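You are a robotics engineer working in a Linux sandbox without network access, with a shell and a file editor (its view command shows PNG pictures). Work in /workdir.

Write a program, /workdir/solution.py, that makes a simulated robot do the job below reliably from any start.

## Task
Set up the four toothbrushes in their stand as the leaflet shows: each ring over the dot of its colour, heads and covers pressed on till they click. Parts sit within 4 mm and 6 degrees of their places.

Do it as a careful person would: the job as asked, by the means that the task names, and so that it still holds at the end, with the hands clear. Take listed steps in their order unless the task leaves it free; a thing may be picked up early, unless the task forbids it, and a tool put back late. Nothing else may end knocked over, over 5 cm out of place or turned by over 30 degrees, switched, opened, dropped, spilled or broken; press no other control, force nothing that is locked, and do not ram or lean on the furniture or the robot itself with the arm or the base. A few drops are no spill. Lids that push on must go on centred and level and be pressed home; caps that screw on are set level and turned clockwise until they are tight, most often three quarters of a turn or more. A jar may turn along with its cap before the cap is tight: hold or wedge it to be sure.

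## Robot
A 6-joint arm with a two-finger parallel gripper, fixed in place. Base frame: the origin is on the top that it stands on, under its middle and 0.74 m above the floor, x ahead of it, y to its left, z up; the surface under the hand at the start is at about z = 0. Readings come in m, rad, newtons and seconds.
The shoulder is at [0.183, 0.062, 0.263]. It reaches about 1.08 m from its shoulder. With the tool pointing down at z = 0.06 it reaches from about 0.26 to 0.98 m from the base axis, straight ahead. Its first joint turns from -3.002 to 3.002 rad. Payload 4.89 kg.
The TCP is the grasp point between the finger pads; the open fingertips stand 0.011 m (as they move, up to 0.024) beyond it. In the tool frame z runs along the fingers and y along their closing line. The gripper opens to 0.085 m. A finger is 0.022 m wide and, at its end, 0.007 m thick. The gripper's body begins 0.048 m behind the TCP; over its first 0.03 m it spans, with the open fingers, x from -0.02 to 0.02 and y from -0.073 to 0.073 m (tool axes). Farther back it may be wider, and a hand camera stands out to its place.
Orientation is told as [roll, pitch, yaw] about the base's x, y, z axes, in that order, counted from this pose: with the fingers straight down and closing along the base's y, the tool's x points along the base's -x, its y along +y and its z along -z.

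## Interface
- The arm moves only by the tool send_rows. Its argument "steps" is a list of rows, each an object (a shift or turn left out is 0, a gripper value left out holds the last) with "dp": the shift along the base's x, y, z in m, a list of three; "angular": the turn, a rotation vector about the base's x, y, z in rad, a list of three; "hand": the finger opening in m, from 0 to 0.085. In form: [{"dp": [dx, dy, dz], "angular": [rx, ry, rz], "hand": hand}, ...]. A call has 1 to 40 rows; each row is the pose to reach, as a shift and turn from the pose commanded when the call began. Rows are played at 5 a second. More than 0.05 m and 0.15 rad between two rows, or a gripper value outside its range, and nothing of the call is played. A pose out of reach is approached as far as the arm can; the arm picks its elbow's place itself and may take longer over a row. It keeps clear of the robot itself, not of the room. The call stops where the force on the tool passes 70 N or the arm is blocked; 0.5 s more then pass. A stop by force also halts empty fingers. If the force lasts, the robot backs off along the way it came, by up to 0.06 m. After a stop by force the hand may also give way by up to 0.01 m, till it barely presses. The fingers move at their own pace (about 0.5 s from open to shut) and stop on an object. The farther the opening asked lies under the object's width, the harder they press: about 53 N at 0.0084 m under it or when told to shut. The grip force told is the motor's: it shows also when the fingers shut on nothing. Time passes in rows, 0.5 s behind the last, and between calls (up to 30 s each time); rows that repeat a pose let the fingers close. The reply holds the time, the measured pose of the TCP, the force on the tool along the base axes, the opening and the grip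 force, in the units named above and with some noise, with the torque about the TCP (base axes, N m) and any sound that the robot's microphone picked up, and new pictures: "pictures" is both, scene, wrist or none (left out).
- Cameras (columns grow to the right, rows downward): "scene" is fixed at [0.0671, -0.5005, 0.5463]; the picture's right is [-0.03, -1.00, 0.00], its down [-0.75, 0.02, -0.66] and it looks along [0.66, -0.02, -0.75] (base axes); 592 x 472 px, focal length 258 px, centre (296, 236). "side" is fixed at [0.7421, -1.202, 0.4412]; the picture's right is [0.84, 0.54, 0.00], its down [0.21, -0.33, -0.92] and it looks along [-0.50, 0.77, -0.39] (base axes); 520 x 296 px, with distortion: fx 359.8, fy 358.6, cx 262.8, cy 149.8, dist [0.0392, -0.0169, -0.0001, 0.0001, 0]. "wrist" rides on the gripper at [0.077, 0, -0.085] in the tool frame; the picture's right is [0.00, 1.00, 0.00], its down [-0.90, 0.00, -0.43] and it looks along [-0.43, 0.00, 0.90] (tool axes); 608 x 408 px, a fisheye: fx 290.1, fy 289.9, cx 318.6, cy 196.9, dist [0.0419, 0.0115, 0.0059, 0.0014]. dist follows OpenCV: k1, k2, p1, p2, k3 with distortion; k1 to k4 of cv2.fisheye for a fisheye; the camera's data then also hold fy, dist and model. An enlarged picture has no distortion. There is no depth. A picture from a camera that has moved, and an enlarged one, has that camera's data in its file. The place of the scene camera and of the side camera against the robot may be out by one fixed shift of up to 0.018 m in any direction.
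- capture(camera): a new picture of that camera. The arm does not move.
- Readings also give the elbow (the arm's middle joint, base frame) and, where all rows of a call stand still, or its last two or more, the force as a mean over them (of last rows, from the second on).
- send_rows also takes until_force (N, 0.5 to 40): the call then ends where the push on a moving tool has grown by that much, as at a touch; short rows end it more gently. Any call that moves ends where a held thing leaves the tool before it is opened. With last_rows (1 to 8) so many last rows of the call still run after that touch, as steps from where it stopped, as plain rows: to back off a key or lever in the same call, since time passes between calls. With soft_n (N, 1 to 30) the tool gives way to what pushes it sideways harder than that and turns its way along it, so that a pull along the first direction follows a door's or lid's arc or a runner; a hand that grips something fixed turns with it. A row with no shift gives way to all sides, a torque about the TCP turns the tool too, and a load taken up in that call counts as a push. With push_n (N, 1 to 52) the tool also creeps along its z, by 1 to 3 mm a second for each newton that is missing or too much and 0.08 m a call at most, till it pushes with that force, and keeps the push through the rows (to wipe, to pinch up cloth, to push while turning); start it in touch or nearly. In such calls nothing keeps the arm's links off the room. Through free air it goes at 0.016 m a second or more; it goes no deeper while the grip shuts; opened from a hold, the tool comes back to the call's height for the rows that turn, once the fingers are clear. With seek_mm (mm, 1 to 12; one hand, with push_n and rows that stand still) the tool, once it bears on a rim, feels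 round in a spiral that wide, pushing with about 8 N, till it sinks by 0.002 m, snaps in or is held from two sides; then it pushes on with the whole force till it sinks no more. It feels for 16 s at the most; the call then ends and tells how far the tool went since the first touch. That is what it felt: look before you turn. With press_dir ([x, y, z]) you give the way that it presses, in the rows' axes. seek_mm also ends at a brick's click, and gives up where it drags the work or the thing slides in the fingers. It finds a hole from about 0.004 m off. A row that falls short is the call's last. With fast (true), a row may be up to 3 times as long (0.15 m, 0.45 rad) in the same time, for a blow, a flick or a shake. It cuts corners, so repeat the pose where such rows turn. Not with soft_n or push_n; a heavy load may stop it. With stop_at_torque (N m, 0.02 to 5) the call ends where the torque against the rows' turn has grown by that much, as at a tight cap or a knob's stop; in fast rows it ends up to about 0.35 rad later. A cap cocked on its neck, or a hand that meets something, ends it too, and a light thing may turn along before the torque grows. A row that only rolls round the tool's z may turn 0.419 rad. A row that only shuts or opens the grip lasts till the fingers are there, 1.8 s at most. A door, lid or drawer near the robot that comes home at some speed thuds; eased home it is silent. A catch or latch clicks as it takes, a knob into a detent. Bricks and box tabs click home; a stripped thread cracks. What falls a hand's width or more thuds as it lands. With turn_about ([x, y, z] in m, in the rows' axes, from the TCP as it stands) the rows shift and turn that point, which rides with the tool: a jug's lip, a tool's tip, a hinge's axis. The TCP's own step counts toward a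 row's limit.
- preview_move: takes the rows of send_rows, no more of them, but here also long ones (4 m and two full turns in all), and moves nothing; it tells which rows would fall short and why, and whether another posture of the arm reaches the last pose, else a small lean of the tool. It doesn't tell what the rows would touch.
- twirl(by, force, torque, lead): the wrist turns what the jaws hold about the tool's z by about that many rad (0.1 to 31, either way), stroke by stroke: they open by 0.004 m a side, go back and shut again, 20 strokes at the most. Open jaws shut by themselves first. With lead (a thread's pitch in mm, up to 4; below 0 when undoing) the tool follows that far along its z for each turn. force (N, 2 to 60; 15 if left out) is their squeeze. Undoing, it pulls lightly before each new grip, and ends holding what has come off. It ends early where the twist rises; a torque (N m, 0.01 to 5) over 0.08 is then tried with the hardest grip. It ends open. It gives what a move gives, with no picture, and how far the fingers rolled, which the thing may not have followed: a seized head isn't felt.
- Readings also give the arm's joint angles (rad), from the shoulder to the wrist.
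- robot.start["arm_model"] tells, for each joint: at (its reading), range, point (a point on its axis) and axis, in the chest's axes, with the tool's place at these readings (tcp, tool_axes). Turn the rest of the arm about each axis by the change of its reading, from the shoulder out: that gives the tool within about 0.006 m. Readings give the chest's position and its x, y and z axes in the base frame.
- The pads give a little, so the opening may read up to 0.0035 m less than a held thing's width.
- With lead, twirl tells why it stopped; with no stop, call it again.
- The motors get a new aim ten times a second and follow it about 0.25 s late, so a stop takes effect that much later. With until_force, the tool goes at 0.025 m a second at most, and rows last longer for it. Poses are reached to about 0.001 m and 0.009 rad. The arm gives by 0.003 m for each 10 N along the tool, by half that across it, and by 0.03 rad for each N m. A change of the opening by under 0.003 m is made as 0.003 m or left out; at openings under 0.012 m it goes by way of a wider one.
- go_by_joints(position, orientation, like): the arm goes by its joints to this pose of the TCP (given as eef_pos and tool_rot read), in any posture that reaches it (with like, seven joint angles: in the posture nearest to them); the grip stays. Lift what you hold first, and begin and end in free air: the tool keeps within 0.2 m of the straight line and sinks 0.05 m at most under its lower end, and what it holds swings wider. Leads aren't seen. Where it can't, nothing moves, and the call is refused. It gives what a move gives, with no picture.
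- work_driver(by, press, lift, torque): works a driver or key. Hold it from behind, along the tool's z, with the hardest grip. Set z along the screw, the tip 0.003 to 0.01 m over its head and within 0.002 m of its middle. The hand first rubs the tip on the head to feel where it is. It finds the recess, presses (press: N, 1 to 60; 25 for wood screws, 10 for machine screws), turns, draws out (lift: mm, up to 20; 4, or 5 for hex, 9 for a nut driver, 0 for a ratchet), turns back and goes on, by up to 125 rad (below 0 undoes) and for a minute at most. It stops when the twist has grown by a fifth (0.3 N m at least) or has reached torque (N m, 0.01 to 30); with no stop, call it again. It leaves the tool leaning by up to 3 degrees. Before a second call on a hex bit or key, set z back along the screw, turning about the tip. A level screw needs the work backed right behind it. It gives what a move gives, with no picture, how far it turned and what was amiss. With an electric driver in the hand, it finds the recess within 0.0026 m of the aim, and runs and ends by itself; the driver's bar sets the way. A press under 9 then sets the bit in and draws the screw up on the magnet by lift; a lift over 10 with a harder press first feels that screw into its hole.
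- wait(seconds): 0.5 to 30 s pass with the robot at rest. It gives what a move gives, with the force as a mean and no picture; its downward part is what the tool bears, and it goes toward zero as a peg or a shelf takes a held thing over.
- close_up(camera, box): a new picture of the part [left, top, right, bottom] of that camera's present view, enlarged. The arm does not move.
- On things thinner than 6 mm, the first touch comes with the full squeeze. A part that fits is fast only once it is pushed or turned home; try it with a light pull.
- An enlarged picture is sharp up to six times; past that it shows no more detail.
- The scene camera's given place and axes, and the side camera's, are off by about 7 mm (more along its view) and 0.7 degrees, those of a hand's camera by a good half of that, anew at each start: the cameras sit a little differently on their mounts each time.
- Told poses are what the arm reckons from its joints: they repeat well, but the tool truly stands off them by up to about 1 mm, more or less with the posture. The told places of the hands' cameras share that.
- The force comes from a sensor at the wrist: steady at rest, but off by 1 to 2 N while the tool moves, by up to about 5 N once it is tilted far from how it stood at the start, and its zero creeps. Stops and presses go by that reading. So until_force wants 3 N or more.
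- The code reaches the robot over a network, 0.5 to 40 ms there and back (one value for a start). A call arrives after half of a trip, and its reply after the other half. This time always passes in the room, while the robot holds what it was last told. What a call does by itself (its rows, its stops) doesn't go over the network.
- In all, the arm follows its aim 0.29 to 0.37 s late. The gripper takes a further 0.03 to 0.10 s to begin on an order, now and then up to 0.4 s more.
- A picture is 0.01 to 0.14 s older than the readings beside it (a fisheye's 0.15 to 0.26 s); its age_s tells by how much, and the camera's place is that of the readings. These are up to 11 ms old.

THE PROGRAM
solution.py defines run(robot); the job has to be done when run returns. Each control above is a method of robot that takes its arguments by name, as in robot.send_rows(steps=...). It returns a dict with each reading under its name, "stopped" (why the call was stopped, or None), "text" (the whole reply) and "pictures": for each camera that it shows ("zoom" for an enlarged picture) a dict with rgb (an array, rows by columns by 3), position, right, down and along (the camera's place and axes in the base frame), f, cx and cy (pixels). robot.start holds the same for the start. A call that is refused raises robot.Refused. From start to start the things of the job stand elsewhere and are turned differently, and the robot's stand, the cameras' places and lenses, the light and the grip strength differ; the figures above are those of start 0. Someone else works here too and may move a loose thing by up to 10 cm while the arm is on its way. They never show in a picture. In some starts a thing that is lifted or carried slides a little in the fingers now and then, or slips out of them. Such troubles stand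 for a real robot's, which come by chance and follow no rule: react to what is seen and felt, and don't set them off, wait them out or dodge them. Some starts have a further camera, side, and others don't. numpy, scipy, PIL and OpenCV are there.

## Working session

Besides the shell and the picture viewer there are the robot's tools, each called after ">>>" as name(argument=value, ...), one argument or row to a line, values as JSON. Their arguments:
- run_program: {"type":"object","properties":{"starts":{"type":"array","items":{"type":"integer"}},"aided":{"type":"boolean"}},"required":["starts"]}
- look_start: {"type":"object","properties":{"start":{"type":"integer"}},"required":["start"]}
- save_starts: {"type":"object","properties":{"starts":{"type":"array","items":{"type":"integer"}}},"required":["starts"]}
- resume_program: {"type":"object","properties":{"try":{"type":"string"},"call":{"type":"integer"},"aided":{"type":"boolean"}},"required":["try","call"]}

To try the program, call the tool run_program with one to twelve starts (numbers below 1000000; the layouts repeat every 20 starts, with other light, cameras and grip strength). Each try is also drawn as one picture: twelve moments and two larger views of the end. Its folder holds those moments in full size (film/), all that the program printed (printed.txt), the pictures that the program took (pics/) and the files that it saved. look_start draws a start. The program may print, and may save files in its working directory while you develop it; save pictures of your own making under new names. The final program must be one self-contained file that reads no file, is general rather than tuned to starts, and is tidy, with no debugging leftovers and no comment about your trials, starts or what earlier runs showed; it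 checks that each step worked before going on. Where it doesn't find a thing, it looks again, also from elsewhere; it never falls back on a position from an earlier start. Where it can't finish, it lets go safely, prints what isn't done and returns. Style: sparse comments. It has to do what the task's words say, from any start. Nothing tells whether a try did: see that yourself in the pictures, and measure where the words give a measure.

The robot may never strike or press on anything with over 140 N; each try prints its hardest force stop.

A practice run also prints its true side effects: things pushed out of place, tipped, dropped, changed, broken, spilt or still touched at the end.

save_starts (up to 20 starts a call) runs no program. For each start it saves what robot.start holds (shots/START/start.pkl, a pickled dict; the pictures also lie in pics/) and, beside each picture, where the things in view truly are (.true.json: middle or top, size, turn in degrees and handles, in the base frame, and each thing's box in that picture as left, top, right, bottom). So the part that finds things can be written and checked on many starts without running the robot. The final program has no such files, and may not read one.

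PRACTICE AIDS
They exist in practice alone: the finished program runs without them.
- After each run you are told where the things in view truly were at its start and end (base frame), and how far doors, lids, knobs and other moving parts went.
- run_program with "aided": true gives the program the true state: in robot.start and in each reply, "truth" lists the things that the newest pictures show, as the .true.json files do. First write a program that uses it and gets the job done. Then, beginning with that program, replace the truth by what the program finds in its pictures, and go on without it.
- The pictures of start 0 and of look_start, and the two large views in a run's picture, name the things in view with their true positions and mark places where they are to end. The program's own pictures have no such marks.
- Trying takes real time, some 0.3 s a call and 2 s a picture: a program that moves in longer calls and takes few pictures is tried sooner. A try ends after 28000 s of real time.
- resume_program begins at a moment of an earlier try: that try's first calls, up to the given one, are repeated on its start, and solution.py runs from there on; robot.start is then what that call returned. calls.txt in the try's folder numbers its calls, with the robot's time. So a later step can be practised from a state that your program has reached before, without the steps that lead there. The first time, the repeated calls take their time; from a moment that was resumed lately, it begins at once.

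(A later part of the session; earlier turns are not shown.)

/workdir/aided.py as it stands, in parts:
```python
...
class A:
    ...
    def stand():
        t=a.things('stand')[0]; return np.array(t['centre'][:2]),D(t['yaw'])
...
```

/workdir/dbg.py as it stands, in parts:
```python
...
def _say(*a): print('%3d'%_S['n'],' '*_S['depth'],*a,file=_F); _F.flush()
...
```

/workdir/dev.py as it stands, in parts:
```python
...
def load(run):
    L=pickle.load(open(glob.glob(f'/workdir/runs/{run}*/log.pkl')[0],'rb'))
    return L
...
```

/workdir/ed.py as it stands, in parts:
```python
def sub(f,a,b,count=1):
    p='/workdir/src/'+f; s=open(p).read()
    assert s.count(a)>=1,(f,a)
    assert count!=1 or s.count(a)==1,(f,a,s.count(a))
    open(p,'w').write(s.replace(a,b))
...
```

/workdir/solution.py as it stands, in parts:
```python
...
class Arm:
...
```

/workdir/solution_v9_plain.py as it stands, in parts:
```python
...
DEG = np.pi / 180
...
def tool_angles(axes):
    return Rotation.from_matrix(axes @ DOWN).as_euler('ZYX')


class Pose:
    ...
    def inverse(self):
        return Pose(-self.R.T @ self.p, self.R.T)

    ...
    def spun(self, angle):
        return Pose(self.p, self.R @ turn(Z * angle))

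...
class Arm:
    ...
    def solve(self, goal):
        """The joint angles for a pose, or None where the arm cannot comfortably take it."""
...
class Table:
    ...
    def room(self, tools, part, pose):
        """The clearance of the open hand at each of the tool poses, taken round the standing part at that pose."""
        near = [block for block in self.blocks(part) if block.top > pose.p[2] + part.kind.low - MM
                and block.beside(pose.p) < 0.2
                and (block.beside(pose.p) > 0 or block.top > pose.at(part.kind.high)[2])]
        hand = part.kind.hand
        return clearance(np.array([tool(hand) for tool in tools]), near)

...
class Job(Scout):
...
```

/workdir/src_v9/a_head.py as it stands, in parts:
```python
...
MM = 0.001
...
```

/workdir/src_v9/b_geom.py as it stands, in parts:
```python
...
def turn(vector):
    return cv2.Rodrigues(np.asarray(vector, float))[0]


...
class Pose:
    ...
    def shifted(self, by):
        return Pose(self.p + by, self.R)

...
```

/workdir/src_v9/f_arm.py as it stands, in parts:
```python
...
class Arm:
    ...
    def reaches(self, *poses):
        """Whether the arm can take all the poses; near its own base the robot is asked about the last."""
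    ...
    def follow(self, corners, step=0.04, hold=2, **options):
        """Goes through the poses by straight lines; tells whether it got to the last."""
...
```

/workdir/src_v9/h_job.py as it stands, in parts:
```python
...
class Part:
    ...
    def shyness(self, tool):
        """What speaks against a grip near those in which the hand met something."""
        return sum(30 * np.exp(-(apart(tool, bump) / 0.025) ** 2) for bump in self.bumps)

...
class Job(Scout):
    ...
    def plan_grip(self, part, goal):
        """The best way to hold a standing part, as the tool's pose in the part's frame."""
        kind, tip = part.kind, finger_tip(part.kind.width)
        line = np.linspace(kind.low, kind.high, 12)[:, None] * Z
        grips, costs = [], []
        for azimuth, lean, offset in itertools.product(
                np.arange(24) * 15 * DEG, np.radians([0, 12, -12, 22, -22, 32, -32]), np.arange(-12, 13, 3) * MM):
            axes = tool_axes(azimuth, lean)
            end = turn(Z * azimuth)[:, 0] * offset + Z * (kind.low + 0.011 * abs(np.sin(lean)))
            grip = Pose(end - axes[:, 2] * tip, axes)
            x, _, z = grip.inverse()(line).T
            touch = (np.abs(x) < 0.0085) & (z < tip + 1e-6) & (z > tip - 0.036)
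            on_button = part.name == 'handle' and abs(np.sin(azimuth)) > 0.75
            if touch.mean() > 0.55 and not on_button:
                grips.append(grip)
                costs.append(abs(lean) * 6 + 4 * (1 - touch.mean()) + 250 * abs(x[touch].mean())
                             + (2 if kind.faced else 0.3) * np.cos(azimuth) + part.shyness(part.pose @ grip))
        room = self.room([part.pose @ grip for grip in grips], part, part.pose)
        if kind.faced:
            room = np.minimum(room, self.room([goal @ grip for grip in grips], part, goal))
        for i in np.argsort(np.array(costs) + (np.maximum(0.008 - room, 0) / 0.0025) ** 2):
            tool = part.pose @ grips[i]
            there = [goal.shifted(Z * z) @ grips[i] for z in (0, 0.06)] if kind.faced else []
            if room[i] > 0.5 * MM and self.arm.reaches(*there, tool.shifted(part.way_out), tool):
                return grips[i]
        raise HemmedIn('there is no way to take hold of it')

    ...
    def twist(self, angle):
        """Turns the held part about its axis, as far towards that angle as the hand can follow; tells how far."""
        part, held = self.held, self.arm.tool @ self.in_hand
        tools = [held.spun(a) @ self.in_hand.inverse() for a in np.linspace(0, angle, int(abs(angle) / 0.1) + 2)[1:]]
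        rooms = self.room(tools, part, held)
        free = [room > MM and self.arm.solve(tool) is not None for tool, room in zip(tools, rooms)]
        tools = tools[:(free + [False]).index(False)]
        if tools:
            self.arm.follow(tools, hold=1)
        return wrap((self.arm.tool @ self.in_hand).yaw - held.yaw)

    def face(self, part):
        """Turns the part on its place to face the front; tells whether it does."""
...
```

View /workdir/v/a.png

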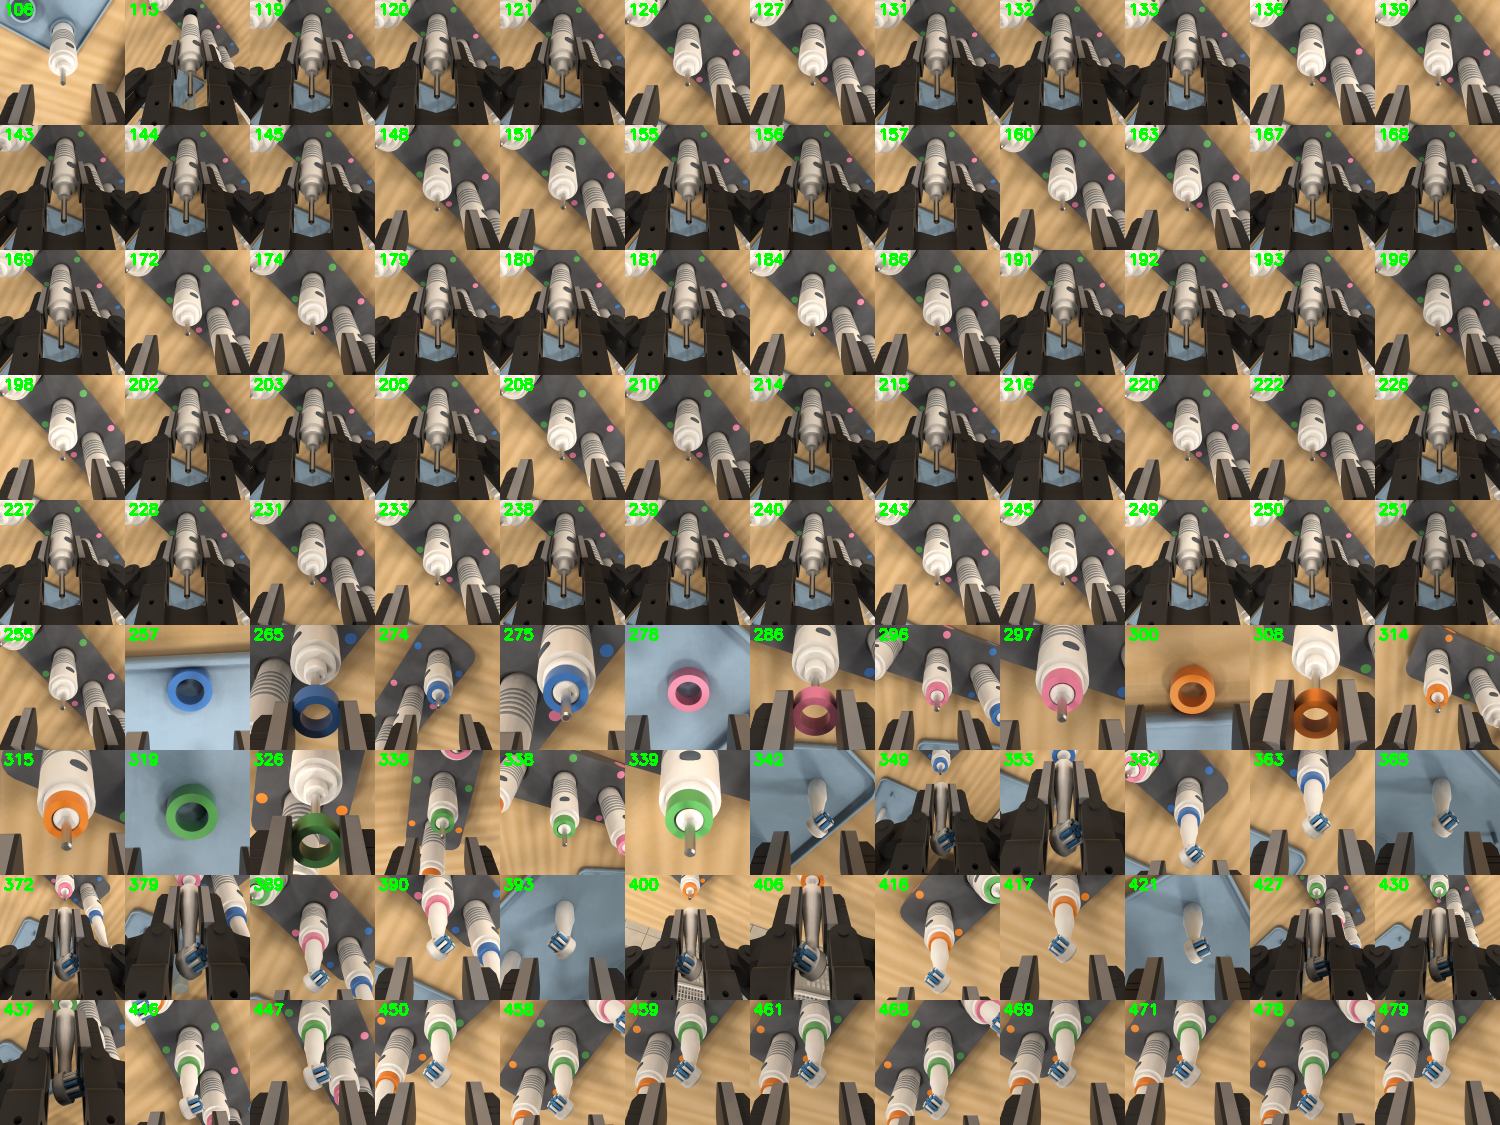

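```bash
cd /workdir
cat > x_twist.py <<'E'
# ---- development: why a twist stops; ends after the handles
_twist=Job.twist
def _tw(s,angle):
    part,held=s.held,s.arm.tool@s.in_hand
    tools=[held.spun(a)@s.in_hand.inverse() for a in np.linspace(0,angle,int(abs(angle)/0.1)+2)]
    _say('TW rooms',s.room(tools,part,held)*1000,[s.arm.solve(t) is not None for t in tools],'joints',s.arm.joints/DEG,'in_hand',s.in_hand.p*1000,tool_angles(s.arm.tool.R)/DEG)
    _pk.dump(dict(stand=(s.stand.p,s.stand.R),trays=[(t.p,t.R) for t in s.trays],parts=[(p.name,p.pose.p,p.pose.R,p.place,p.lost,p.fast,p is s.held) for p in s.parts],tool=(s.arm.tool.p,s.arm.tool.R),in_hand=(s.in_hand.p,s.in_hand.R),angle=angle),open('tw%d.pkl'%_S['n'],'wb'))
    return _twist(s,angle)
Job.twist=_tw
_inst=Job.install
def _in(s,part,place):
    if part.name!='handle': raise RuntimeError('enough')
    part.tries=min(part.tries,3)
    return _inst(s,part,place)
Job.install=_in
E
python3 build.py dbg.py x_twist.py && cat src/c_shapes.py | sed -n 60,120p && cat src/e_room.py
```

```text
    for piece in ((0, 83, 13.6), (83, 112, 13.6, 13), (112, 117, 10.2), (117, 118, 10.2, 9.2),
                  (118, 126, 5.5), (126, 127, 5.5, 4.5), (127, 146.2, 2), (146.2, 147, 2, 1.35)):
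        s.piece(*piece)
    for z, r in ((112, 13), (117, 10.2), (118, 9.2), (126, 5.5), (127, 4.5)):
        s.circle(z, r)
    s.circle(146.2, 2, weight=3)
    s.circle(147, 1.35, weight=3)
    return s


def make_ring():
    s = Shape(8.3, 9.35)
    s.piece(0, 8.3, 9.35, bore=5.95)
    for z, r in itertools.product((0, 8.3), (5.95, 9.35)):
        s.circle(z, r)
    return s


def make_stem(foot_weight):
    """As much of a head as looks the same from all sides."""
    s = Shape(65.5, 6.6)
    for piece in ((0, 23, 6.6), (23, 30, 6.6, 5.35), (30, 37, 5.35, 4.3), (37, 43.5, 4.3, 3.4), (43.5, 54, 3.4)):
        s.piece(*piece)
    s.circle(0, 6.6, weight=foot_weight)
    return s


def make_head():
    s, disc = make_stem(3), np.array([0, 0, 58.6])
    s.piece(-2.7, 1.95, 6.5, foot=disc, axis=X)
    s.circle(-2.7, 6.5, disc, X, weight=1.5)
    s.circle(1.95, 6.5, disc, X, weight=1.5)
    for count, r in ((11, 4.37), (5, 1.82)):
        for a in np.arange(count) * 2 * np.pi / count:
            foot = disc + r * np.array([0, np.cos(a), np.sin(a)])
            s.piece(1.95, 7.9, 1.0, foot=foot, axis=X)
            s.circle(7.9, 1.0, foot, X, weight=0.5)
    return s


def make_cover(end_weight):
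    s = Shape(86, 13, clear=True)
    s.piece(0, 84.5, 12.95)
    s.piece(0, 82.4, 10.6)
    for z, r, weight in ((0, 12.95, 1), (0, 10.6, 1), (82.5, 10.55, 2), (84.6, 12.55, 1.5), (86.1, 10.2, 1)):
        s.circle(z, r, weight=weight * end_weight)
    return s


STAND, TRAY, LEAFLET, STEM, TUBE = make_stand(), make_tray(), make_leaflet(), make_stem(1), make_cover(0.35)
SHAPES = {'handle': make_handle(), 'ring': make_ring(), 'head': make_head(), 'cover': make_cover(1)}


def laid(shape):
    """The pose of a shape that lies along x with its middle over the origin."""
    return Pose((-shape.length / 2, 0, shape.radius), turn(Y * np.pi / 2))


def finger_tip(opening):
    """How far the fingertips stand beyond the TCP."""
    return np.sqrt((57.5 * MM) ** 2 - (opening / 2 - 5.5 * MM) ** 2) - 33 * MM


# ---------------------------------------------------------------- room for the hand

class Block:
    """An upright prism with a rounded rectangle for its plan; with `wall`, only a wall that thick."""

    def __init__(self, place, half, corner, top, wall=None):
        self.place, self.half, self.corner, self.top, self.wall = place, np.array(half), corner, top, wall

    def beside(self, points):
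        q = np.abs(((points - self.place.p) @ self.place.R)[..., :2]) - self.half + self.corner
        way = np.linalg.norm(np.maximum(q, 0), axis=-1) + np.minimum(q.max(-1), 0) - self.corner
        return np.maximum(way, -way - self.wall) if self.wall else way


def post(point, radius, top):
    return Block(upright(point), (radius, radius), radius, top)


def clearance(points, blocks):
    """The least distance from the points to the blocks; the last two axes are points and xyz."""
    least = np.full(points.shape[:-2], np.inf)
    for block in blocks:
        least = np.minimum(least, np.maximum(block.beside(points), points[..., 2] - block.top).min(-1))
    return least


def rise_needed(points, blocks, margin):
    """How far the points must rise to pass over the blocks."""
    rise = np.full(points.shape[:-2], -np.inf)
    for block in blocks:
        under = np.where(block.beside(points) < margin, block.top - points[..., 2], -np.inf)
        rise = np.maximum(rise, under.max(-1))
    return rise


def hand_points(opening):
    """Points on the fingers, the gripper's body, the camera and the wrist, in the tool frame."""
    w, tip = opening / 2 / MM, finger_tip(opening) / MM
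    levels = ((0, w, w + 7, 11), (6, w, w + 7, 11), (13, w, w + 8, 11), (22, w, w + 13, 11),
              (36, w, w + 27, 13), (50, w, w + 34, 16), (70, 0, (w + 104) / 2, 19), (86, 0, 70, 20))
    points = [(x, side * y, tip - back) for back, inner, outer, half in levels for side in (1, -1)
              for y in np.linspace(inner, outer, 4 if back < 10 else 2 + back // 18)
              for x in np.linspace(-half, half, 7 if back < 10 else 3)]
    points += [(40 * np.cos(a), 40 * np.sin(a), z) for a in np.arange(12) * np.pi / 6 for z in (-90, -130, -180)]
    for profile in (((45, -108), (60, -90), (88, -76), (100, -98)), ((-30, -76), (-57, -76), (-57, -120))):
        points += [(x, y, z) for x, z in np.linspace(profile[:-1], profile[1:], 4).reshape(-1, 2)
                   for y in np.linspace(-22, 22, 6)]
    return np.array(points) * MM


def body_points(shape, pose):
    """Points on a part's hull."""
    a = np.arange(8) * np.pi / 4
    return pose([(shape.radius * np.cos(t), shape.radius * np.sin(t), z)
                 for t in a for z in np.linspace(0, shape.length, 5)])
```

>>> run_program(
  starts=[435],
)

```text
start 435: the program ran to its end; ended at 196 s after 98 calls; force stops 0; side effects: none; picture: runs/068_start435/film.png
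truly, at the start (base frame, m): toothbrush stand middle [0.345, -0.506, 0.018], turned -20.0 degrees; toothbrush handle middle [0.228, -0.841, 0.078], turned 77.0 degrees; blue marker ring middle [0.353, -0.743, 0.008], turned 51.0 degrees; toothbrush handle middle [0.241, -0.783, 0.078], turned 77.0 degrees; pink marker ring middle [0.302, -0.858, 0.008], turned 77.0 degrees; toothbrush handle middle [0.254, -0.724, 0.078], turned 77.0 degrees; green marker ring middle [0.342, -0.683, 0.008], turned 77.0 degrees; toothbrush handle middle [0.268, -0.666, 0.078], turned 77.0 degrees; orange marker ring middle [0.359, -0.824, 0.004], turned -17.0 degrees; sonic brush head middle [0.319, -0.305, 0.037], turned 85.0 degrees; travel cover middle [0.242, -0.298, 0.047], turned 85.0 degrees; sonic brush head middle [0.324, -0.245, 0.037], turned 85.0 degrees; travel cover middle [0.248, -0.238, 0.047], turned 85.0 degrees; sonic brush head middle [0.329, -0.185, 0.037], turned 85.0 degrees; travel cover middle [0.253, -0.178, 0.047], turned 85.0 degrees; sonic brush head middle [0.335, -0.125, 0.037], turned 85.0 degrees
truly, at the end (base frame, m): toothbrush stand middle [0.345, -0.506, 0.018], turned -20.0 degrees; toothbrush handle middle [0.374, -0.517, 0.082], turned -21.0 degrees; blue marker ring middle [0.353, -0.743, 0.008], turned 51.0 degrees; toothbrush handle middle [0.429, -0.537, 0.082], turned -22.0 degrees; pink marker ring middle [0.302, -0.858, 0.008], turned 77.0 degrees; toothbrush handle middle [0.317, -0.496, 0.082], turned -22.0 degrees; green marker ring middle [0.342, -0.683, 0.008], turned 77.0 degrees; toothbrush handle middle [0.261, -0.475, 0.082], turned -22.0 degrees; orange marker ring middle [0.359, -0.824, 0.004], turned -17.0 degrees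; sonic brush head middle [0.319, -0.305, 0.037], turned 85.0 degrees; travel cover middle [0.242, -0.298, 0.047], turned 85.0 degrees; sonic brush head middle [0.324, -0.245, 0.037], turned 85.0 degrees; travel cover middle [0.248, -0.238, 0.047], turned 85.0 degrees; sonic brush head middle [0.329, -0.185, 0.037], turned 85.0 degrees; travel cover middle [0.253, -0.178, 0.047], turned 85.0 degrees; sonic brush head middle [0.335, -0.125, 0.037], turned 85.0 degrees
The job is not finished: enough.
The ring of the blue brush is not done: it was not put on.
The head of the blue brush is not done: it was not put on.
The cover of the blue brush is not done: it was not put on.
The ring of the pink brush is not done: it was not put on.
The head of the pink brush is not done: it was not put on.
The cover of the pink brush is not done: it was not put on.
The ring of the green brush is not done: it was not put on.
The head of the green brush is not done: it was not put on.
The cover of the green brush is not done: it was not put on.
The ring of the orange brush is not done: it was not put on.
The head of the orange brush is not done: it was not put on.
The cover of the orange brush is not done: it was not put on.
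real 203 s, cpu 13 s, pictures 28
```

```bash
cd /workdir && cp solution_v9_plain.py solution.py && grep -n -E "TW|grip |best_turn|> face|> twist|button|> install|> fit_on" runs/068_start435/trace.txt | cut -c1-220; ls runs/068_start435
```

```text
77: 23   > install handle 0
78: 23    > fit_on handle 0
80: 23      > plan_grip handle
81: 23       = grip [  0.   0. 110.] [150.   0.   0.]
88: 26        button -12.3 
97: 30       > best_turn handle
104: 33        button -110.7 
117: 38     > face handle
121: 39       button -108.3 
123: 39      TW rooms [91.  89.6] [True, True] joints [ -82.2   20.6  119.2  138.8   90.  -122.8] in_hand [ -1.   -0.6 110.9] [40.6 -0.5  0.8]
124: 39      > twist -0.0297
135: 43       button -112.5 
137: 43   > install handle 1
138: 43    > fit_on handle 1
140: 43      > plan_grip handle
141: 43       = grip [  0.   0. 110.] [150.   0.   0.]
148: 46        button -12.4 
157: 50       > best_turn handle
164: 53        button -110.6 
175: 56     > face handle
179: 57       button -108.1 
181: 57      TW rooms [6.8 7.8] [True, True] joints [ -76.5   24.6  112.8  137.1   90.  -117. ] in_hand [ -0.8   0.1 112.1] [40.5 -0.1  0.2]
182: 57      > twist -0.0331
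193: 61       button -112.2 
195: 61   > install handle 3
196: 61    > fit_on handle 3
198: 61      > plan_grip handle
199: 61       = grip [  0.   0. 110.] [-150.    0.    0.]
206: 64        button -12.6 
215: 68       > best_turn handle
222: 71        button -108.5 
233: 74     > face handle
237: 75       button -111.0 
247: 78       button -111.6 
249: 78   > install handle 2
250: 78    > fit_on handle 2
252: 78      > plan_grip handle
253: 78       = grip [  0.   0. 110.] [-150.    0.    0.]
260: 81        button -12.7 
269: 85       > best_turn handle
276: 88        button -110.0 
288: 92     > face handle
292: 93       button -109.0 
294: 93      TW rooms [6.5 5.5] [True, True] joints [ -71.5   29.4  104.5  133.8   90.1 -171.1] in_hand [ -1.2   0.3 112. ] [99.6 -0.1  0.1]
295: 93      > twist -0.0185
306: 97       button -111.0 
308: 97   > install handle 0
calls.txt
film
film.png
log.pkl
pics
printed.txt
solution.py
trace.txt
tw39.pkl
tw57.pkl
tw93.pkl
```

```bash
cd /workdir && cat > t435.py <<'E'
import pickle,json,glob,numpy as np,sys
import solution as S
from solution import *
st=pickle.load(open(glob.glob('shots/*/start.pkl')[0],'rb'))
print(np.degrees(st['arm_model']['range']))
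class R: start=st; Refused=Exception
arm=Arm(R)
# tool <- camera relation from nominal mount
for i in (106,113,119,124,131,143,251):
    f=glob.glob(f'runs/067_start435/pics/{i:03d}_*.json')[0]; d=json.load(open(f))
    print(i,d['position'],np.degrees(np.arctan2(d['right'][1],d['right'][0])))
for f in sorted(glob.glob('runs/068_start435/pics/0[789]*.json')):
    d=json.load(open(f)); print(f[-14:],d['position'],np.degrees(np.arctan2(d['right'][1],d['right'][0])))
E
python3 t435.py
```

```text
[[-170.00001556  170.00001556]
 [ -94.99984018  112.00007092]
 [   0.            0.        ]
 [   2.00019566  164.00000153]
 [ -66.00015434  273.00006543]
 [-170.00001556  170.00001556]
 [-175.00021824  175.00021824]]
106 [0.3014, -0.8166, 0.2737] -71.874872598283
113 [0.4113, -0.5814, 0.258] -149.53735995680577
119 [0.4121, -0.584, 0.202] -150.5202072462825
124 [0.4121, -0.5838, 0.2771] -150.52302671601828
131 [0.4111, -0.5828, 0.2008] -151.52306471056548
143 [0.4108, -0.5826, 0.2014] -151.0077234983336
251 [0.4102, -0.5827, 0.2017] -150.5202072462825
/073_zoom.json [0.2581, -0.5456, 0.2031] 130.4900504979923
/078_zoom.json [0.2565, -0.5434, 0.2778] 128.5935931460753
/082_zoom.json [0.3135, -0.759, 0.2738] -72.3441677684943
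/091_zoom.json [0.4422, -0.6112, 0.2575] -170.0318490333466
/095_zoom.json [0.4419, -0.6126, 0.203] -171.59360178274642
/099_zoom.json [0.4419, -0.6125, 0.2782] -171.62194268913458
```

```bash
cd /workdir && cat src/b_geom.py | sed -n 1,87p && cat ed.py && grep -n "bumps\|shyness" src/*.py
```

```text
# ---------------------------------------------------------------- geometry

def unit(v):
    return v / np.maximum(np.linalg.norm(v, axis=-1, keepdims=True), 1e-12)


def wrap(angle):
    return (angle + np.pi) % (2 * np.pi) - np.pi


def turn(vector):
    return cv2.Rodrigues(np.asarray(vector, float))[0]


def turn_of(matrix):
    return Rotation.from_matrix(matrix).as_rotvec()


def tool_axes(yaw, lean=0.0, roll=0.0):
    return turn(Z * yaw) @ turn(Y * lean) @ turn(X * roll) @ DOWN


def tool_angles(axes):
    return Rotation.from_matrix(axes @ DOWN).as_euler('ZYX')


class Pose:
    """A rigid placement. A part's origin is its foot, z its axis and x its face."""

    def __init__(self, p=(0, 0, 0), R=np.eye(3)):
        self.p, self.R = np.array(p, float), R

    def __call__(self, points):
        return np.asarray(points) @ self.R.T + self.p

    def __matmul__(self, other):
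        return Pose(self(other.p), self.R @ other.R)

    def inverse(self):
        return Pose(-self.R.T @ self.p, self.R.T)

    def shifted(self, by):
        return Pose(self.p + by, self.R)

    def spun(self, angle):
        return Pose(self.p, self.R @ turn(Z * angle))

    def at(self, height):
        return self.p + self.R[:, 2] * height

    def swung(self, pivot, vector):
        R = turn(vector)
        return Pose(pivot + R @ (self.p - pivot), R @ self.R)

    @property
    def yaw(self):
        return np.arctan2(self.R[1, 0], self.R[0, 0])

    @property
    def heading(self):
        """The direction in which z leans."""
        return np.arctan2(self.R[1, 2], self.R[0, 2])

    @property
    def tilt(self):
        return np.arccos(np.clip(self.R[2, 2], -1, 1))


def upright(point, yaw=0.0):
    return Pose(point, turn(Z * yaw))


def apart(a, b):
    """How far two poses differ, a turn counting as the way of a point 3 cm out."""
    return np.linalg.norm(a.p - b.p) + 0.03 * np.linalg.norm(turn_of(a.R @ b.R.T))


def lattice(reach, step, axes=(X, Y)):
    ticks = np.arange(-np.floor(reach / step), np.floor(reach / step) + 1) * step
    return np.array(list(itertools.product(ticks, repeat=len(axes)))) @ np.array(axes)


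def combine(*shifts):
    """Every sum of one shift from each list."""
    return sum(np.array(column) for column in zip(*itertools.product(*shifts)))
def sub(f,a,b,count=1):
    p='/workdir/src/'+f; s=open(p).read()
    assert s.count(a)>=1,(f,a)
    assert count!=1 or s.count(a)==1,(f,a,s.count(a))
    open(p,'w').write(s.replace(a,b))
def between(f,a,b,new):
    p='/workdir/src/'+f; s=open(p).read()
    i=s.index(a); j=s.index(b,i+1) if b else len(s)
    open(p,'w').write(s[:i]+new+s[j:])
src/h_job.py:55:        self.tries, self.searches, self.bumps, self.margin = 12, 0, [], 0.5 * MM
src/h_job.py:76:    def shyness(self, tool):
src/h_job.py:78:        return sum(30 * np.exp(-(apart(tool, bump) / 0.025) ** 2) for bump in self.bumps)
src/h_job.py:612:                             + (2 if kind.faced else 0.3) * np.cos(azimuth) + part.shyness(part.pose @ grip))
src/h_job.py:631:            part.bumps.append(tool)
src/h_job.py:723:                         + (drop / MM if stands[-1] else 25) + part.shyness(tools[-1]))
src/h_job.py:778:                costs.append(8 * (abs(lean) + abs(roll)) + 300 * abs(lead @ axes[:, 1]) + part.shyness(tools[-1]))
src/h_job.py:790:        part.bumps.append(tool)
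```

```bash
cd /workdir && cat > e10.py <<'E'
from ed import *
sub('h_job.py','''            there = [goal.shifted(Z * z) @ grips[i] for z in (0, 0.06)] if kind.faced else []
            if room[i] > 0.5 * MM and self.arm.reaches(*there, tool.shifted(part.way_out), tool):
''','''            if room[i] > 0.5 * MM and self.arm.reaches(*(pose @ grips[i] for pose in there),
                                                       tool.shifted(part.way_out), tool):
''')
sub('h_job.py','''        room = self.room([part.pose @ grip for grip in grips], part, part.pose)
        if kind.faced:
            room = np.minimum(room, self.room([goal @ grip for grip in grips], part, goal))
''','''        room, there = self.room([part.pose @ grip for grip in grips], part, part.pose), []
        if kind.faced:  # at the goal, the wrist must be free to turn either way
            room = np.minimum(room, self.room([goal @ grip for grip in grips], part, goal))
            there = [goal.spun(-7 * DEG), goal.spun(7 * DEG), goal.shifted(0.06 * Z)]
''')
sub('h_job.py','''        if tools:
            self.arm.follow(tools, hold=1)
        return''','''        if tools:
            self.arm.follow(tools, hold=1)
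        else:
            part.bumps.append(self.arm.tool)
        return''')
sub('h_job.py','''"""What speaks against a grip near those in which the hand met something."""''','''"""What speaks against a grip near those in which the hand met something or could not turn."""''')
E
python3 e10.py && cat > x_turn.py <<'E'
# ---- development: puts handles and heads on misturned, with the old reach test, to exercise the turning
_pg=Job.plan_grip; _bt=Job.best_turn; _rng=np.random.default_rng(3); _seen=set()
def _bt2(s,part,goal):
    a=_bt(s,part,goal)
    if not part.kind.faced or id(part) in _seen: return a
    _seen.add(id(part))
    best=None
    for b in _rng.permutation(np.r_[-90:-10:10,20:100:10])*DEG:
        t=goal.spun(b)@s.in_hand.inverse()
        if s.room([t],part,goal)[0]>2*MM and s.arm.reaches(t.shifted(Z*(part.kind.gate-part.kind.seat+0.03)),t):
            path=[goal.spun(c)@s.in_hand.inverse() for c in np.linspace(b,0,12)]
            blocked=any(s.arm.solve(p) is None for p in path)*2+(s.room(path,part,goal).min()<MM)
            if best is None or blocked>best[0]: best=(blocked,b)
    _say('FORCED',best and (best[0],best[1]/DEG))
    return best[1] if best else a
Job.best_turn=_bt2
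E
python3 build.py dbg.py x_turn.py && cat summ.py | head -40
```

```text
import sys,re,glob
for d in sorted(glob.glob('/workdir/runs/%s_start*'%sys.argv[1]),key=lambda d:int(d.split('start')[-1])):
    L=open(d+'/trace.txt').read().split('\n'); print('==',d.split('/')[-1]); cur=''; out=[]; last=''; stack=[]; per={}
    for l in L:
        t=l[4:].strip() if len(l)>4 else ''; n=l[:4].strip()
        if t.startswith('> install'): cur=t[10:]
        if t.startswith('LET GO'): out.append('%s [%s] %s'%(n,cur,t))
        if t.startswith('> '):
            stack=[t.split()[1]]
            if stack[0] in('enter','fit_on','carry','search_for','stand_up','park','twist','review','drag'): per.setdefault(cur,{}).setdefault(stack[0],0); per[cur][stack[0]]+=1
        if t.startswith('!') and t!=last: out.append('%s [%s] %s'%(n,cur,t[2:70]))
        if t.startswith('NEW') and len(sys.argv)>2: out.append('%s [%s] %s'%(n,cur,t))
        if 'Traceback' in l or 'Error' in l: out.append(l[:150])
        m=re.match(r'= (0\.\d+)$',t)
        if m and stack==['see_held'] and float(m[1])>0.003: out.append('%s [%s] slid %s'%(n,cur,m[1]))
        if t=='= None' and stack==['see_held']: out.append('%s [%s] unseen'%(n,cur))
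        last=t
    for k,v in per.items():
        odd={a:b for a,b in v.items() if b>1 or a not in('enter','fit_on','carry','twist')}
        if odd: out.append('   %s: %s'%(k,' '.join('%s×%d'%i for i in odd.items())))
    print('\n'.join(out[:40]+out[40:][-6:]))
```

>>> run_program(
  starts=[435,2,7,12],
  aided=true,
)

```text
start 435: the program ran to its end; ended at 3522 s after 1660 calls; force stops 0; side effects: none; picture: runs/069_start435/film.png
truly, at the start (base frame, m): toothbrush stand middle [0.345, -0.506, 0.018], turned -20.0 degrees; toothbrush handle middle [0.228, -0.841, 0.078], turned 77.0 degrees; blue marker ring middle [0.353, -0.743, 0.008], turned 51.0 degrees; toothbrush handle middle [0.241, -0.783, 0.078], turned 77.0 degrees; pink marker ring middle [0.302, -0.858, 0.008], turned 77.0 degrees; toothbrush handle middle [0.254, -0.724, 0.078], turned 77.0 degrees; green marker ring middle [0.342, -0.683, 0.008], turned 77.0 degrees; toothbrush handle middle [0.268, -0.666, 0.078], turned 77.0 degrees; orange marker ring middle [0.359, -0.824, 0.004], turned -17.0 degrees; sonic brush head middle [0.319, -0.305, 0.037], turned 85.0 degrees; travel cover middle [0.242, -0.298, 0.047], turned 85.0 degrees; sonic brush head middle [0.324, -0.245, 0.037], turned 85.0 degrees; travel cover middle [0.248, -0.238, 0.047], turned 85.0 degrees; sonic brush head middle [0.329, -0.185, 0.037], turned 85.0 degrees; travel cover middle [0.253, -0.178, 0.047], turned 85.0 degrees; sonic brush head middle [0.335, -0.125, 0.037], turned 85.0 degrees
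truly, at the end (base frame, m): toothbrush stand middle [0.345, -0.506, 0.018], turned -20.0 degrees; toothbrush handle middle [0.373, -0.516, 0.082], turned -21.0 degrees; blue marker ring middle [0.26, -0.475, 0.13], turned -41.0 degrees; toothbrush handle middle [0.429, -0.537, 0.082], turned -20.0 degrees; pink marker ring middle [0.318, -0.496, 0.13], turned -96.0 degrees; toothbrush handle middle [0.318, -0.496, 0.082], turned -21.0 degrees; green marker ring middle [0.372, -0.515, 0.13], turned 67.0 degrees; toothbrush handle middle [0.26, -0.474, 0.082], turned -18.0 degrees; orange marker ring middle [0.429, -0.537, 0.13], turned -166.0 degrees; sonic brush head middle [0.26, -0.475, 0.168], turned -20.0 degrees; travel cover middle [0.26, -0.474, 0.163], turned -100.0 degrees; sonic brush head middle [0.318, -0.496, 0.168], turned -20.0 degrees; travel cover middle [0.318, -0.496, 0.163], turned -21.0 degrees; sonic brush head middle [0.429, -0.537, 0.168], turned -20.0 degrees; travel cover middle [0.429, -0.537, 0.163], turned 11.0 degrees; sonic brush head middle [0.372, -0.516, 0.168], turned -21.0 degrees
real 4039 s, cpu 1124 s, pictures 414

start 2: the program ran to its end; ended at 6200 s after 2140 calls; force stops 0; side effects: none; picture: runs/069_start2/film.png
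truly, at the start (base frame, m): toothbrush stand middle [0.328, -0.578, 0.018], turned -4.0 degrees; toothbrush handle middle [0.297, -0.88, 0.078], turned 90.0 degrees; blue marker ring middle [0.393, -0.742, 0.008], turned 119.0 degrees; toothbrush handle middle [0.297, -0.82, 0.078], turned 90.0 degrees; pink marker ring middle [0.373, -0.88, 0.008], turned 90.0 degrees; toothbrush handle middle [0.297, -0.76, 0.078], turned 90.0 degrees; green marker ring middle [0.373, -0.7, 0.008], turned 90.0 degrees; toothbrush handle middle [0.297, -0.7, 0.078], turned 90.0 degrees; orange marker ring middle [0.373, -0.82, 0.008], turned 90.0 degrees; sonic brush head middle [0.374, -0.3, 0.037], turned 90.0 degrees; travel cover middle [0.297, -0.3, 0.047], turned 90.0 degrees; sonic brush head middle [0.374, -0.24, 0.037], turned 90.0 degrees; travel cover middle [0.297, -0.24, 0.047], turned 90.0 degrees; sonic brush head middle [0.374, -0.18, 0.037], turned 90.0 degrees; travel cover middle [0.297, -0.18, 0.047], turned 90.0 degrees; sonic brush head middle [0.374, -0.12, 0.037], turned 90.0 degrees
truly, at the end (base frame, m): toothbrush stand middle [0.328, -0.578, 0.018], turned -4.0 degrees; toothbrush handle middle [0.358, -0.58, 0.082], turned -4.0 degrees; blue marker ring middle [0.237, -0.572, 0.13], turned -4.0 degrees; toothbrush handle middle [0.298, -0.575, 0.082], turned -3.0 degrees; pink marker ring middle [0.298, -0.575, 0.13], turned 16.0 degrees; toothbrush handle middle [0.418, -0.584, 0.082], turned -2.0 degrees; green marker ring middle [0.358, -0.579, 0.13], turned 36.0 degrees; toothbrush handle middle [0.238, -0.572, 0.082], turned -5.0 degrees; orange marker ring middle [0.418, -0.584, 0.13], turned -61.0 degrees; sonic brush head middle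 [0.238, -0.572, 0.168], turned -4.0 degrees; travel cover middle [0.238, -0.572, 0.163], turned -54.0 degrees; sonic brush head middle [0.418, -0.585, 0.168], turned -6.0 degrees; travel cover middle [0.418, -0.584, 0.163], turned -47.0 degrees; sonic brush head middle [0.19, -0.525, 0.006], turned -84.0 degrees; travel cover middle [0.297, -0.18, 0.047], turned 90.0 degrees; sonic brush head middle [0.356, -0.583, 0.183], turned -51.0 degrees
The head of the pink brush is not done: there is no way to take hold of it.
The cover of the pink brush is not done: it was not put on.
The head of the green brush is not done: there is no way to take hold of it.
The cover of the green brush is not done: it was not put on.
real 6869 s, cpu 2027 s, pictures 646

start 7: the program ran to its end; ended at 2131 s after 942 calls; force stops 0; side effects: none; picture: runs/069_start7/film.png
truly, at the start (base frame, m): toothbrush stand middle [0.356, -0.527, 0.018], turned 50.0 degrees; toothbrush handle middle [0.297, -0.93, 0.078], turned 90.0 degrees; blue marker ring middle [0.354, -0.869, 0.008], turned -48.0 degrees; toothbrush handle middle [0.297, -0.87, 0.078], turned 90.0 degrees; pink marker ring middle [0.373, -0.93, 0.008], turned 90.0 degrees; toothbrush handle middle [0.297, -0.81, 0.078], turned 90.0 degrees; green marker ring middle [0.373, -0.75, 0.008], turned 90.0 degrees; toothbrush handle middle [0.297, -0.75, 0.078], turned 90.0 degrees; orange marker ring middle [0.445, -0.79, 0.004], turned -145.0 degrees; sonic brush head middle [0.374, -0.35, 0.037], turned 90.0 degrees; travel cover middle [0.297, -0.35, 0.047], turned 90.0 degrees; sonic brush head middle [0.374, -0.29, 0.037], turned 90.0 degrees; travel cover middle [0.297, -0.29, 0.047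], turned 90.0 degrees; sonic brush head middle [0.374, -0.23, 0.037], turned 90.0 degrees; travel cover middle [0.297, -0.23, 0.047], turned 90.0 degrees; sonic brush head middle [0.374, -0.17, 0.037], turned 90.0 degrees
truly, at the end (base frame, m): toothbrush stand middle [0.356, -0.527, 0.018], turned 50.0 degrees; toothbrush handle middle [0.298, -0.595, 0.082], turned 49.0 degrees; blue marker ring middle [0.298, -0.595, 0.13], turned -146.0 degrees; toothbrush handle middle [0.337, -0.55, 0.082], turned 48.0 degrees; pink marker ring middle [0.337, -0.55, 0.13], turned 179.0 degrees; toothbrush handle middle [0.376, -0.503, 0.082], turned 49.0 degrees; green marker ring middle [0.376, -0.504, 0.13], turned 108.0 degrees; toothbrush handle middle [0.415, -0.457, 0.082], turned 49.0 degrees; orange marker ring middle [0.415, -0.458, 0.13], turned -165.0 degrees; sonic brush head middle [0.415, -0.458, 0.168], turned 49.0 degrees; travel cover middle [0.415, -0.457, 0.163], turned -31.0 degrees; sonic brush head middle [0.376, -0.504, 0.168], turned 50.0 degrees; travel cover middle [0.376, -0.503, 0.163], turned -41.0 degrees; sonic brush head middle [0.337, -0.55, 0.168], turned 50.0 degrees; travel cover middle [0.337, -0.55, 0.163], turned -180.0 degrees; sonic brush head middle [0.299, -0.596, 0.168], turned 50.0 degrees
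real 2534 s, cpu 490 s, pictures 279

start 12: the program ran to its end; ended at 617 s after 403 calls; force stops 0; side effects: none; picture: runs/069_start12/film.png
truly, at the start (base frame, m): toothbrush stand middle [0.302, -0.565, 0.018], turned 177.0 degrees; toothbrush handle middle [0.247, -0.88, 0.078], turned 90.0 degrees; blue marker ring middle [0.373, -0.705, 0.004], turned 138.0 degrees; toothbrush handle middle [0.247, -0.82, 0.078], turned 90.0 degrees; pink marker ring middle [0.323, -0.88, 0.008], turned 90.0 degrees; toothbrush handle middle [0.247, -0.76, 0.078], turned 90.0 degrees; green marker ring middle [0.323, -0.7, 0.008], turned 90.0 degrees; toothbrush handle middle [0.247, -0.7, 0.078], turned 90.0 degrees; orange marker ring middle [0.407, -0.748, 0.004], turned 169.0 degrees; sonic brush head middle [0.334, -0.308, 0.037], turned 94.0 degrees; travel cover middle [0.257, -0.314, 0.047], turned 94.0 degrees; sonic brush head middle [0.329, -0.248, 0.037], turned 94.0 degrees; travel cover middle [0.253, -0.254, 0.047], turned 94.0 degrees; sonic brush head middle [0.325, -0.188, 0.037], turned 94.0 degrees; travel cover middle [0.249, -0.194, 0.047], turned 94.0 degrees; sonic brush head middle [0.321, -0.129, 0.037], turned 94.0 degrees
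truly, at the end (base frame, m): toothbrush stand middle [0.302, -0.565, 0.018], turned 177.0 degrees; toothbrush handle middle [0.271, -0.563, 0.082], turned 176.0 degrees; blue marker ring middle [0.392, -0.569, 0.13], turned -143.0 degrees; toothbrush handle middle [0.332, -0.566, 0.082], turned 177.0 degrees; pink marker ring middle [0.331, -0.566, 0.13], turned -122.0 degrees; toothbrush handle middle [0.212, -0.56, 0.082], turned 176.0 degrees; green marker ring middle [0.271, -0.563, 0.13], turned 178.0 degrees; toothbrush handle middle [0.392, -0.57, 0.082], turned 178.0 degrees; orange marker ring middle [0.212, -0.561, 0.13], turned -133.0 degrees; sonic brush head middle [0.392, -0.569, 0.168], turned 177.0 degrees; travel cover middle [0.392, -0.57, 0.163], turned 165.0 degrees; sonic brush head middle [0.212, -0.56, 0.168], turned 177.0 degrees; travel cover middle [0.212, -0.56, 0.163], turned 96.0 degrees; sonic brush head middle [0.332, -0.565, 0.168], turned 177.0 degrees; travel cover middle [0.332, -0.566, 0.163], turned -113.0 degrees; sonic brush head middle [0.271, -0.562, 0.168], turned 178.0 degrees
real 864 s, cpu 46 s, pictures 104
```

```bash
cd /workdir && cp solution_v9_plain.py solution.py && python3 summ.py 069 | cut -c1-200 && grep -h FORCED runs/069_start*/trace.txt
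```

```text
== 069_start2
248 [head 0] Trouble('it is not where it was')
405 [head 0] HemmedIn('there is no way to take hold of it')
405 [head 0] HemmedIn('there is no way to take hold of it')
519 [head 3] Trouble('it is not where it was')
580 [head 3] HemmedIn('there is no way to take hold of it')
580 [head 3] HemmedIn('there is no way to take hold of it')
670 [head 1] Trouble('it is not where it was')
1454 [head 1] Missing('it was not found')
1495 [head 1] HemmedIn('there is no way to take hold of it')
1495 [head 1] HemmedIn('there is no way to take hold of it')
1578 [head 1] HemmedIn('there is no way to take hold of it')
1578 [head 1] HemmedIn('there is no way to take hold of it')
1605 [head 1] HemmedIn('there is no way to take hold of it')
1605 [head 1] HemmedIn('there is no way to take hold of it')
1630 [head 1] HemmedIn('there is no way to take hold of it')
1630 [head 1] HemmedIn('there is no way to take hold of it')
1657 [head 1] HemmedIn('there is no way to take hold of it')
1657 [head 1] HemmedIn('there is no way to take hold of it')
1701 [head 2] Trouble('it is not where it was')
1820 [head 2] HemmedIn('there is no way to take hold of it')
1820 [head 2] HemmedIn('there is no way to take hold of it')
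1845 [head 2] HemmedIn('there is no way to take hold of it')
1845 [head 2] HemmedIn('there is no way to take hold of it')
1871 [head 2] HemmedIn('there is no way to take hold of it')
1871 [head 2] HemmedIn('there is no way to take hold of it')
1896 [head 2] HemmedIn('there is no way to take hold of it')
1896 [head 2] HemmedIn('there is no way to take hold of it')
1922 [head 2] HemmedIn('there is no way to take hold of it')
1922 [head 2] HemmedIn('there is no way to take hold of it')
1947 [head 2] HemmedIn('there is no way to take hold of it')
1947 [head 2] HemmedIn('there is no way to take hold of it')
1972 [head 2] HemmedIn('there is no way to take hold of it')
1972 [head 2] HemmedIn('there is no way to take hold of it')
1996 [head 2] HemmedIn('there is no way to take hold of it')
1996 [head 2] HemmedIn('there is no way to take hold of it')
2022 [head 2] HemmedIn('there is no way to take hold of it')
2022 [head 2] HemmedIn('there is no way to take hold of it')
2046 [head 2] HemmedIn('there is no way to take hold of it')
2046 [head 2] HemmedIn('there is no way to take hold of it')
   handle 0: fit_on×2 twist×4
   handle 2: fit_on×2 twist×4
   head 0: fit_on×3 carry×2 enter×2 twist×3 review×2 search_for×2 stand_up×2 drag×1 park×1
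   head 3: fit_on×4 carry×2 enter×2 twist×3 review×2 search_for×2 stand_up×2 drag×1 park×1
   head 1: fit_on×7 twist×3 review×7 search_for×6 stand_up×5 drag×5
   head 2: fit_on×12 twist×3 review×11 search_for×10 stand_up×10 drag×10
   cover 3: fit_on×2
== 069_start7
368 [head 1] Trouble('it is not where it was')
494 [head 1] slid 0.0081
553 [head 0] Trouble('it is not where it was')
722 [head 0] Trouble('the fingers did not close on it')
739 [head 0] Trouble('it is not where it was')
888 [cover 1] slid 0.0038
   handle 3: fit_on×2 twist×4
   handle 2: fit_on×3 twist×7
   handle 1: fit_on×3 twist×7
   handle 0: fit_on×2 twist×4
   head 3: fit_on×2 twist×4
   head 2: fit_on×2 twist×4
   head 1: fit_on×2 carry×2 enter×2 twist×3 review×1 search_for×1 stand_up×1 park×2
   head 0: fit_on×4 carry×2 enter×2 twist×3 review×3 search_for×2 stand_up×2 park×2
== 069_start12
   handle 1: fit_on×2 twist×4
   handle 2: fit_on×2 twist×5
== 069_start435
195 [bluering 0] Trouble('it is not where it was')
319 [head 0] Trouble('it is not where it was')
651 [head 0] Trouble('the arm could not get there')
838 [head 0] Trouble('the arm could not look there')
864 [head 0] Trouble('the arm could not get there')
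1328 [head 0] Missing('it was not found')
1369 [head 0] HemmedIn('there is no way to take hold of it')
1369 [head 0] HemmedIn('there is no way to take hold of it')
   handle 0: fit_on×2 twist×4
   handle 1: fit_on×3 twist×7
   handle 3: fit_on×2 twist×4
   handle 2: fit_on×3 twist×7
   bluering 0: fit_on×2 review×1
   head 0: fit_on×4 carry×2 enter×2 twist×3 review×3 search_for×3 stand_up×2 drag×1 park×2
   head 1: fit_on×2 twist×4
 30       FORCED (np.int64(0), np.float64(50.0))
 47       FORCED (np.int64(0), np.float64(-40.0))
 66       FORCED (np.int64(1), np.float64(40.0))
100       FORCED (np.int64(1), np.float64(-90.0))
199       FORCED (np.int64(0), np.float64(-40.0))
224       FORCED (np.int64(0), np.float64(20.0))
252       FORCED (np.int64(0), np.float64(20.0))
280       FORCED (np.int64(0), np.float64(80.0))
 30       FORCED (np.int64(2), np.float64(-80.0))
 65       FORCED (np.int64(2), np.float64(90.0))
 99       FORCED (np.int64(3), np.float64(59.99999999999999))
132       FORCED (np.int64(3), np.float64(80.0))
230       FORCED (np.int64(2), np.float64(-90.0))
498       FORCED (np.int64(2), np.float64(-50.0))
649       FORCED (np.int64(2), np.float64(-80.0))
1681       FORCED (np.int64(2), np.float64(-90.0))
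 30       FORCED (np.int64(2), np.float64(90.0))
 65       FORCED (np.int64(3), np.float64(90.0))
113       FORCED (np.int64(2), np.float64(90.0))
147       FORCED (np.int64(3), np.float64(80.0))
299       FORCED (np.int64(2), np.float64(-40.0))
1455       FORCED (np.int64(2), np.float64(90.0))
1494       FORCED (np.int64(0), np.float64(20.0))
1524       FORCED (np.int64(0), np.float64(50.0))
 30       FORCED (np.int64(2), np.float64(-80.0))
 67       FORCED (np.int64(2), np.float64(-70.0))
116       FORCED (np.int64(3), np.float64(-90.0))
166       FORCED (np.int64(3), np.float64(-90.0))
269       FORCED (np.int64(2), np.float64(-90.0))
309       FORCED (np.int64(2), np.float64(-90.0))
349       FORCED (np.int64(2), np.float64(-90.0))
533       FORCED (np.int64(2), np.float64(-90.0))
```

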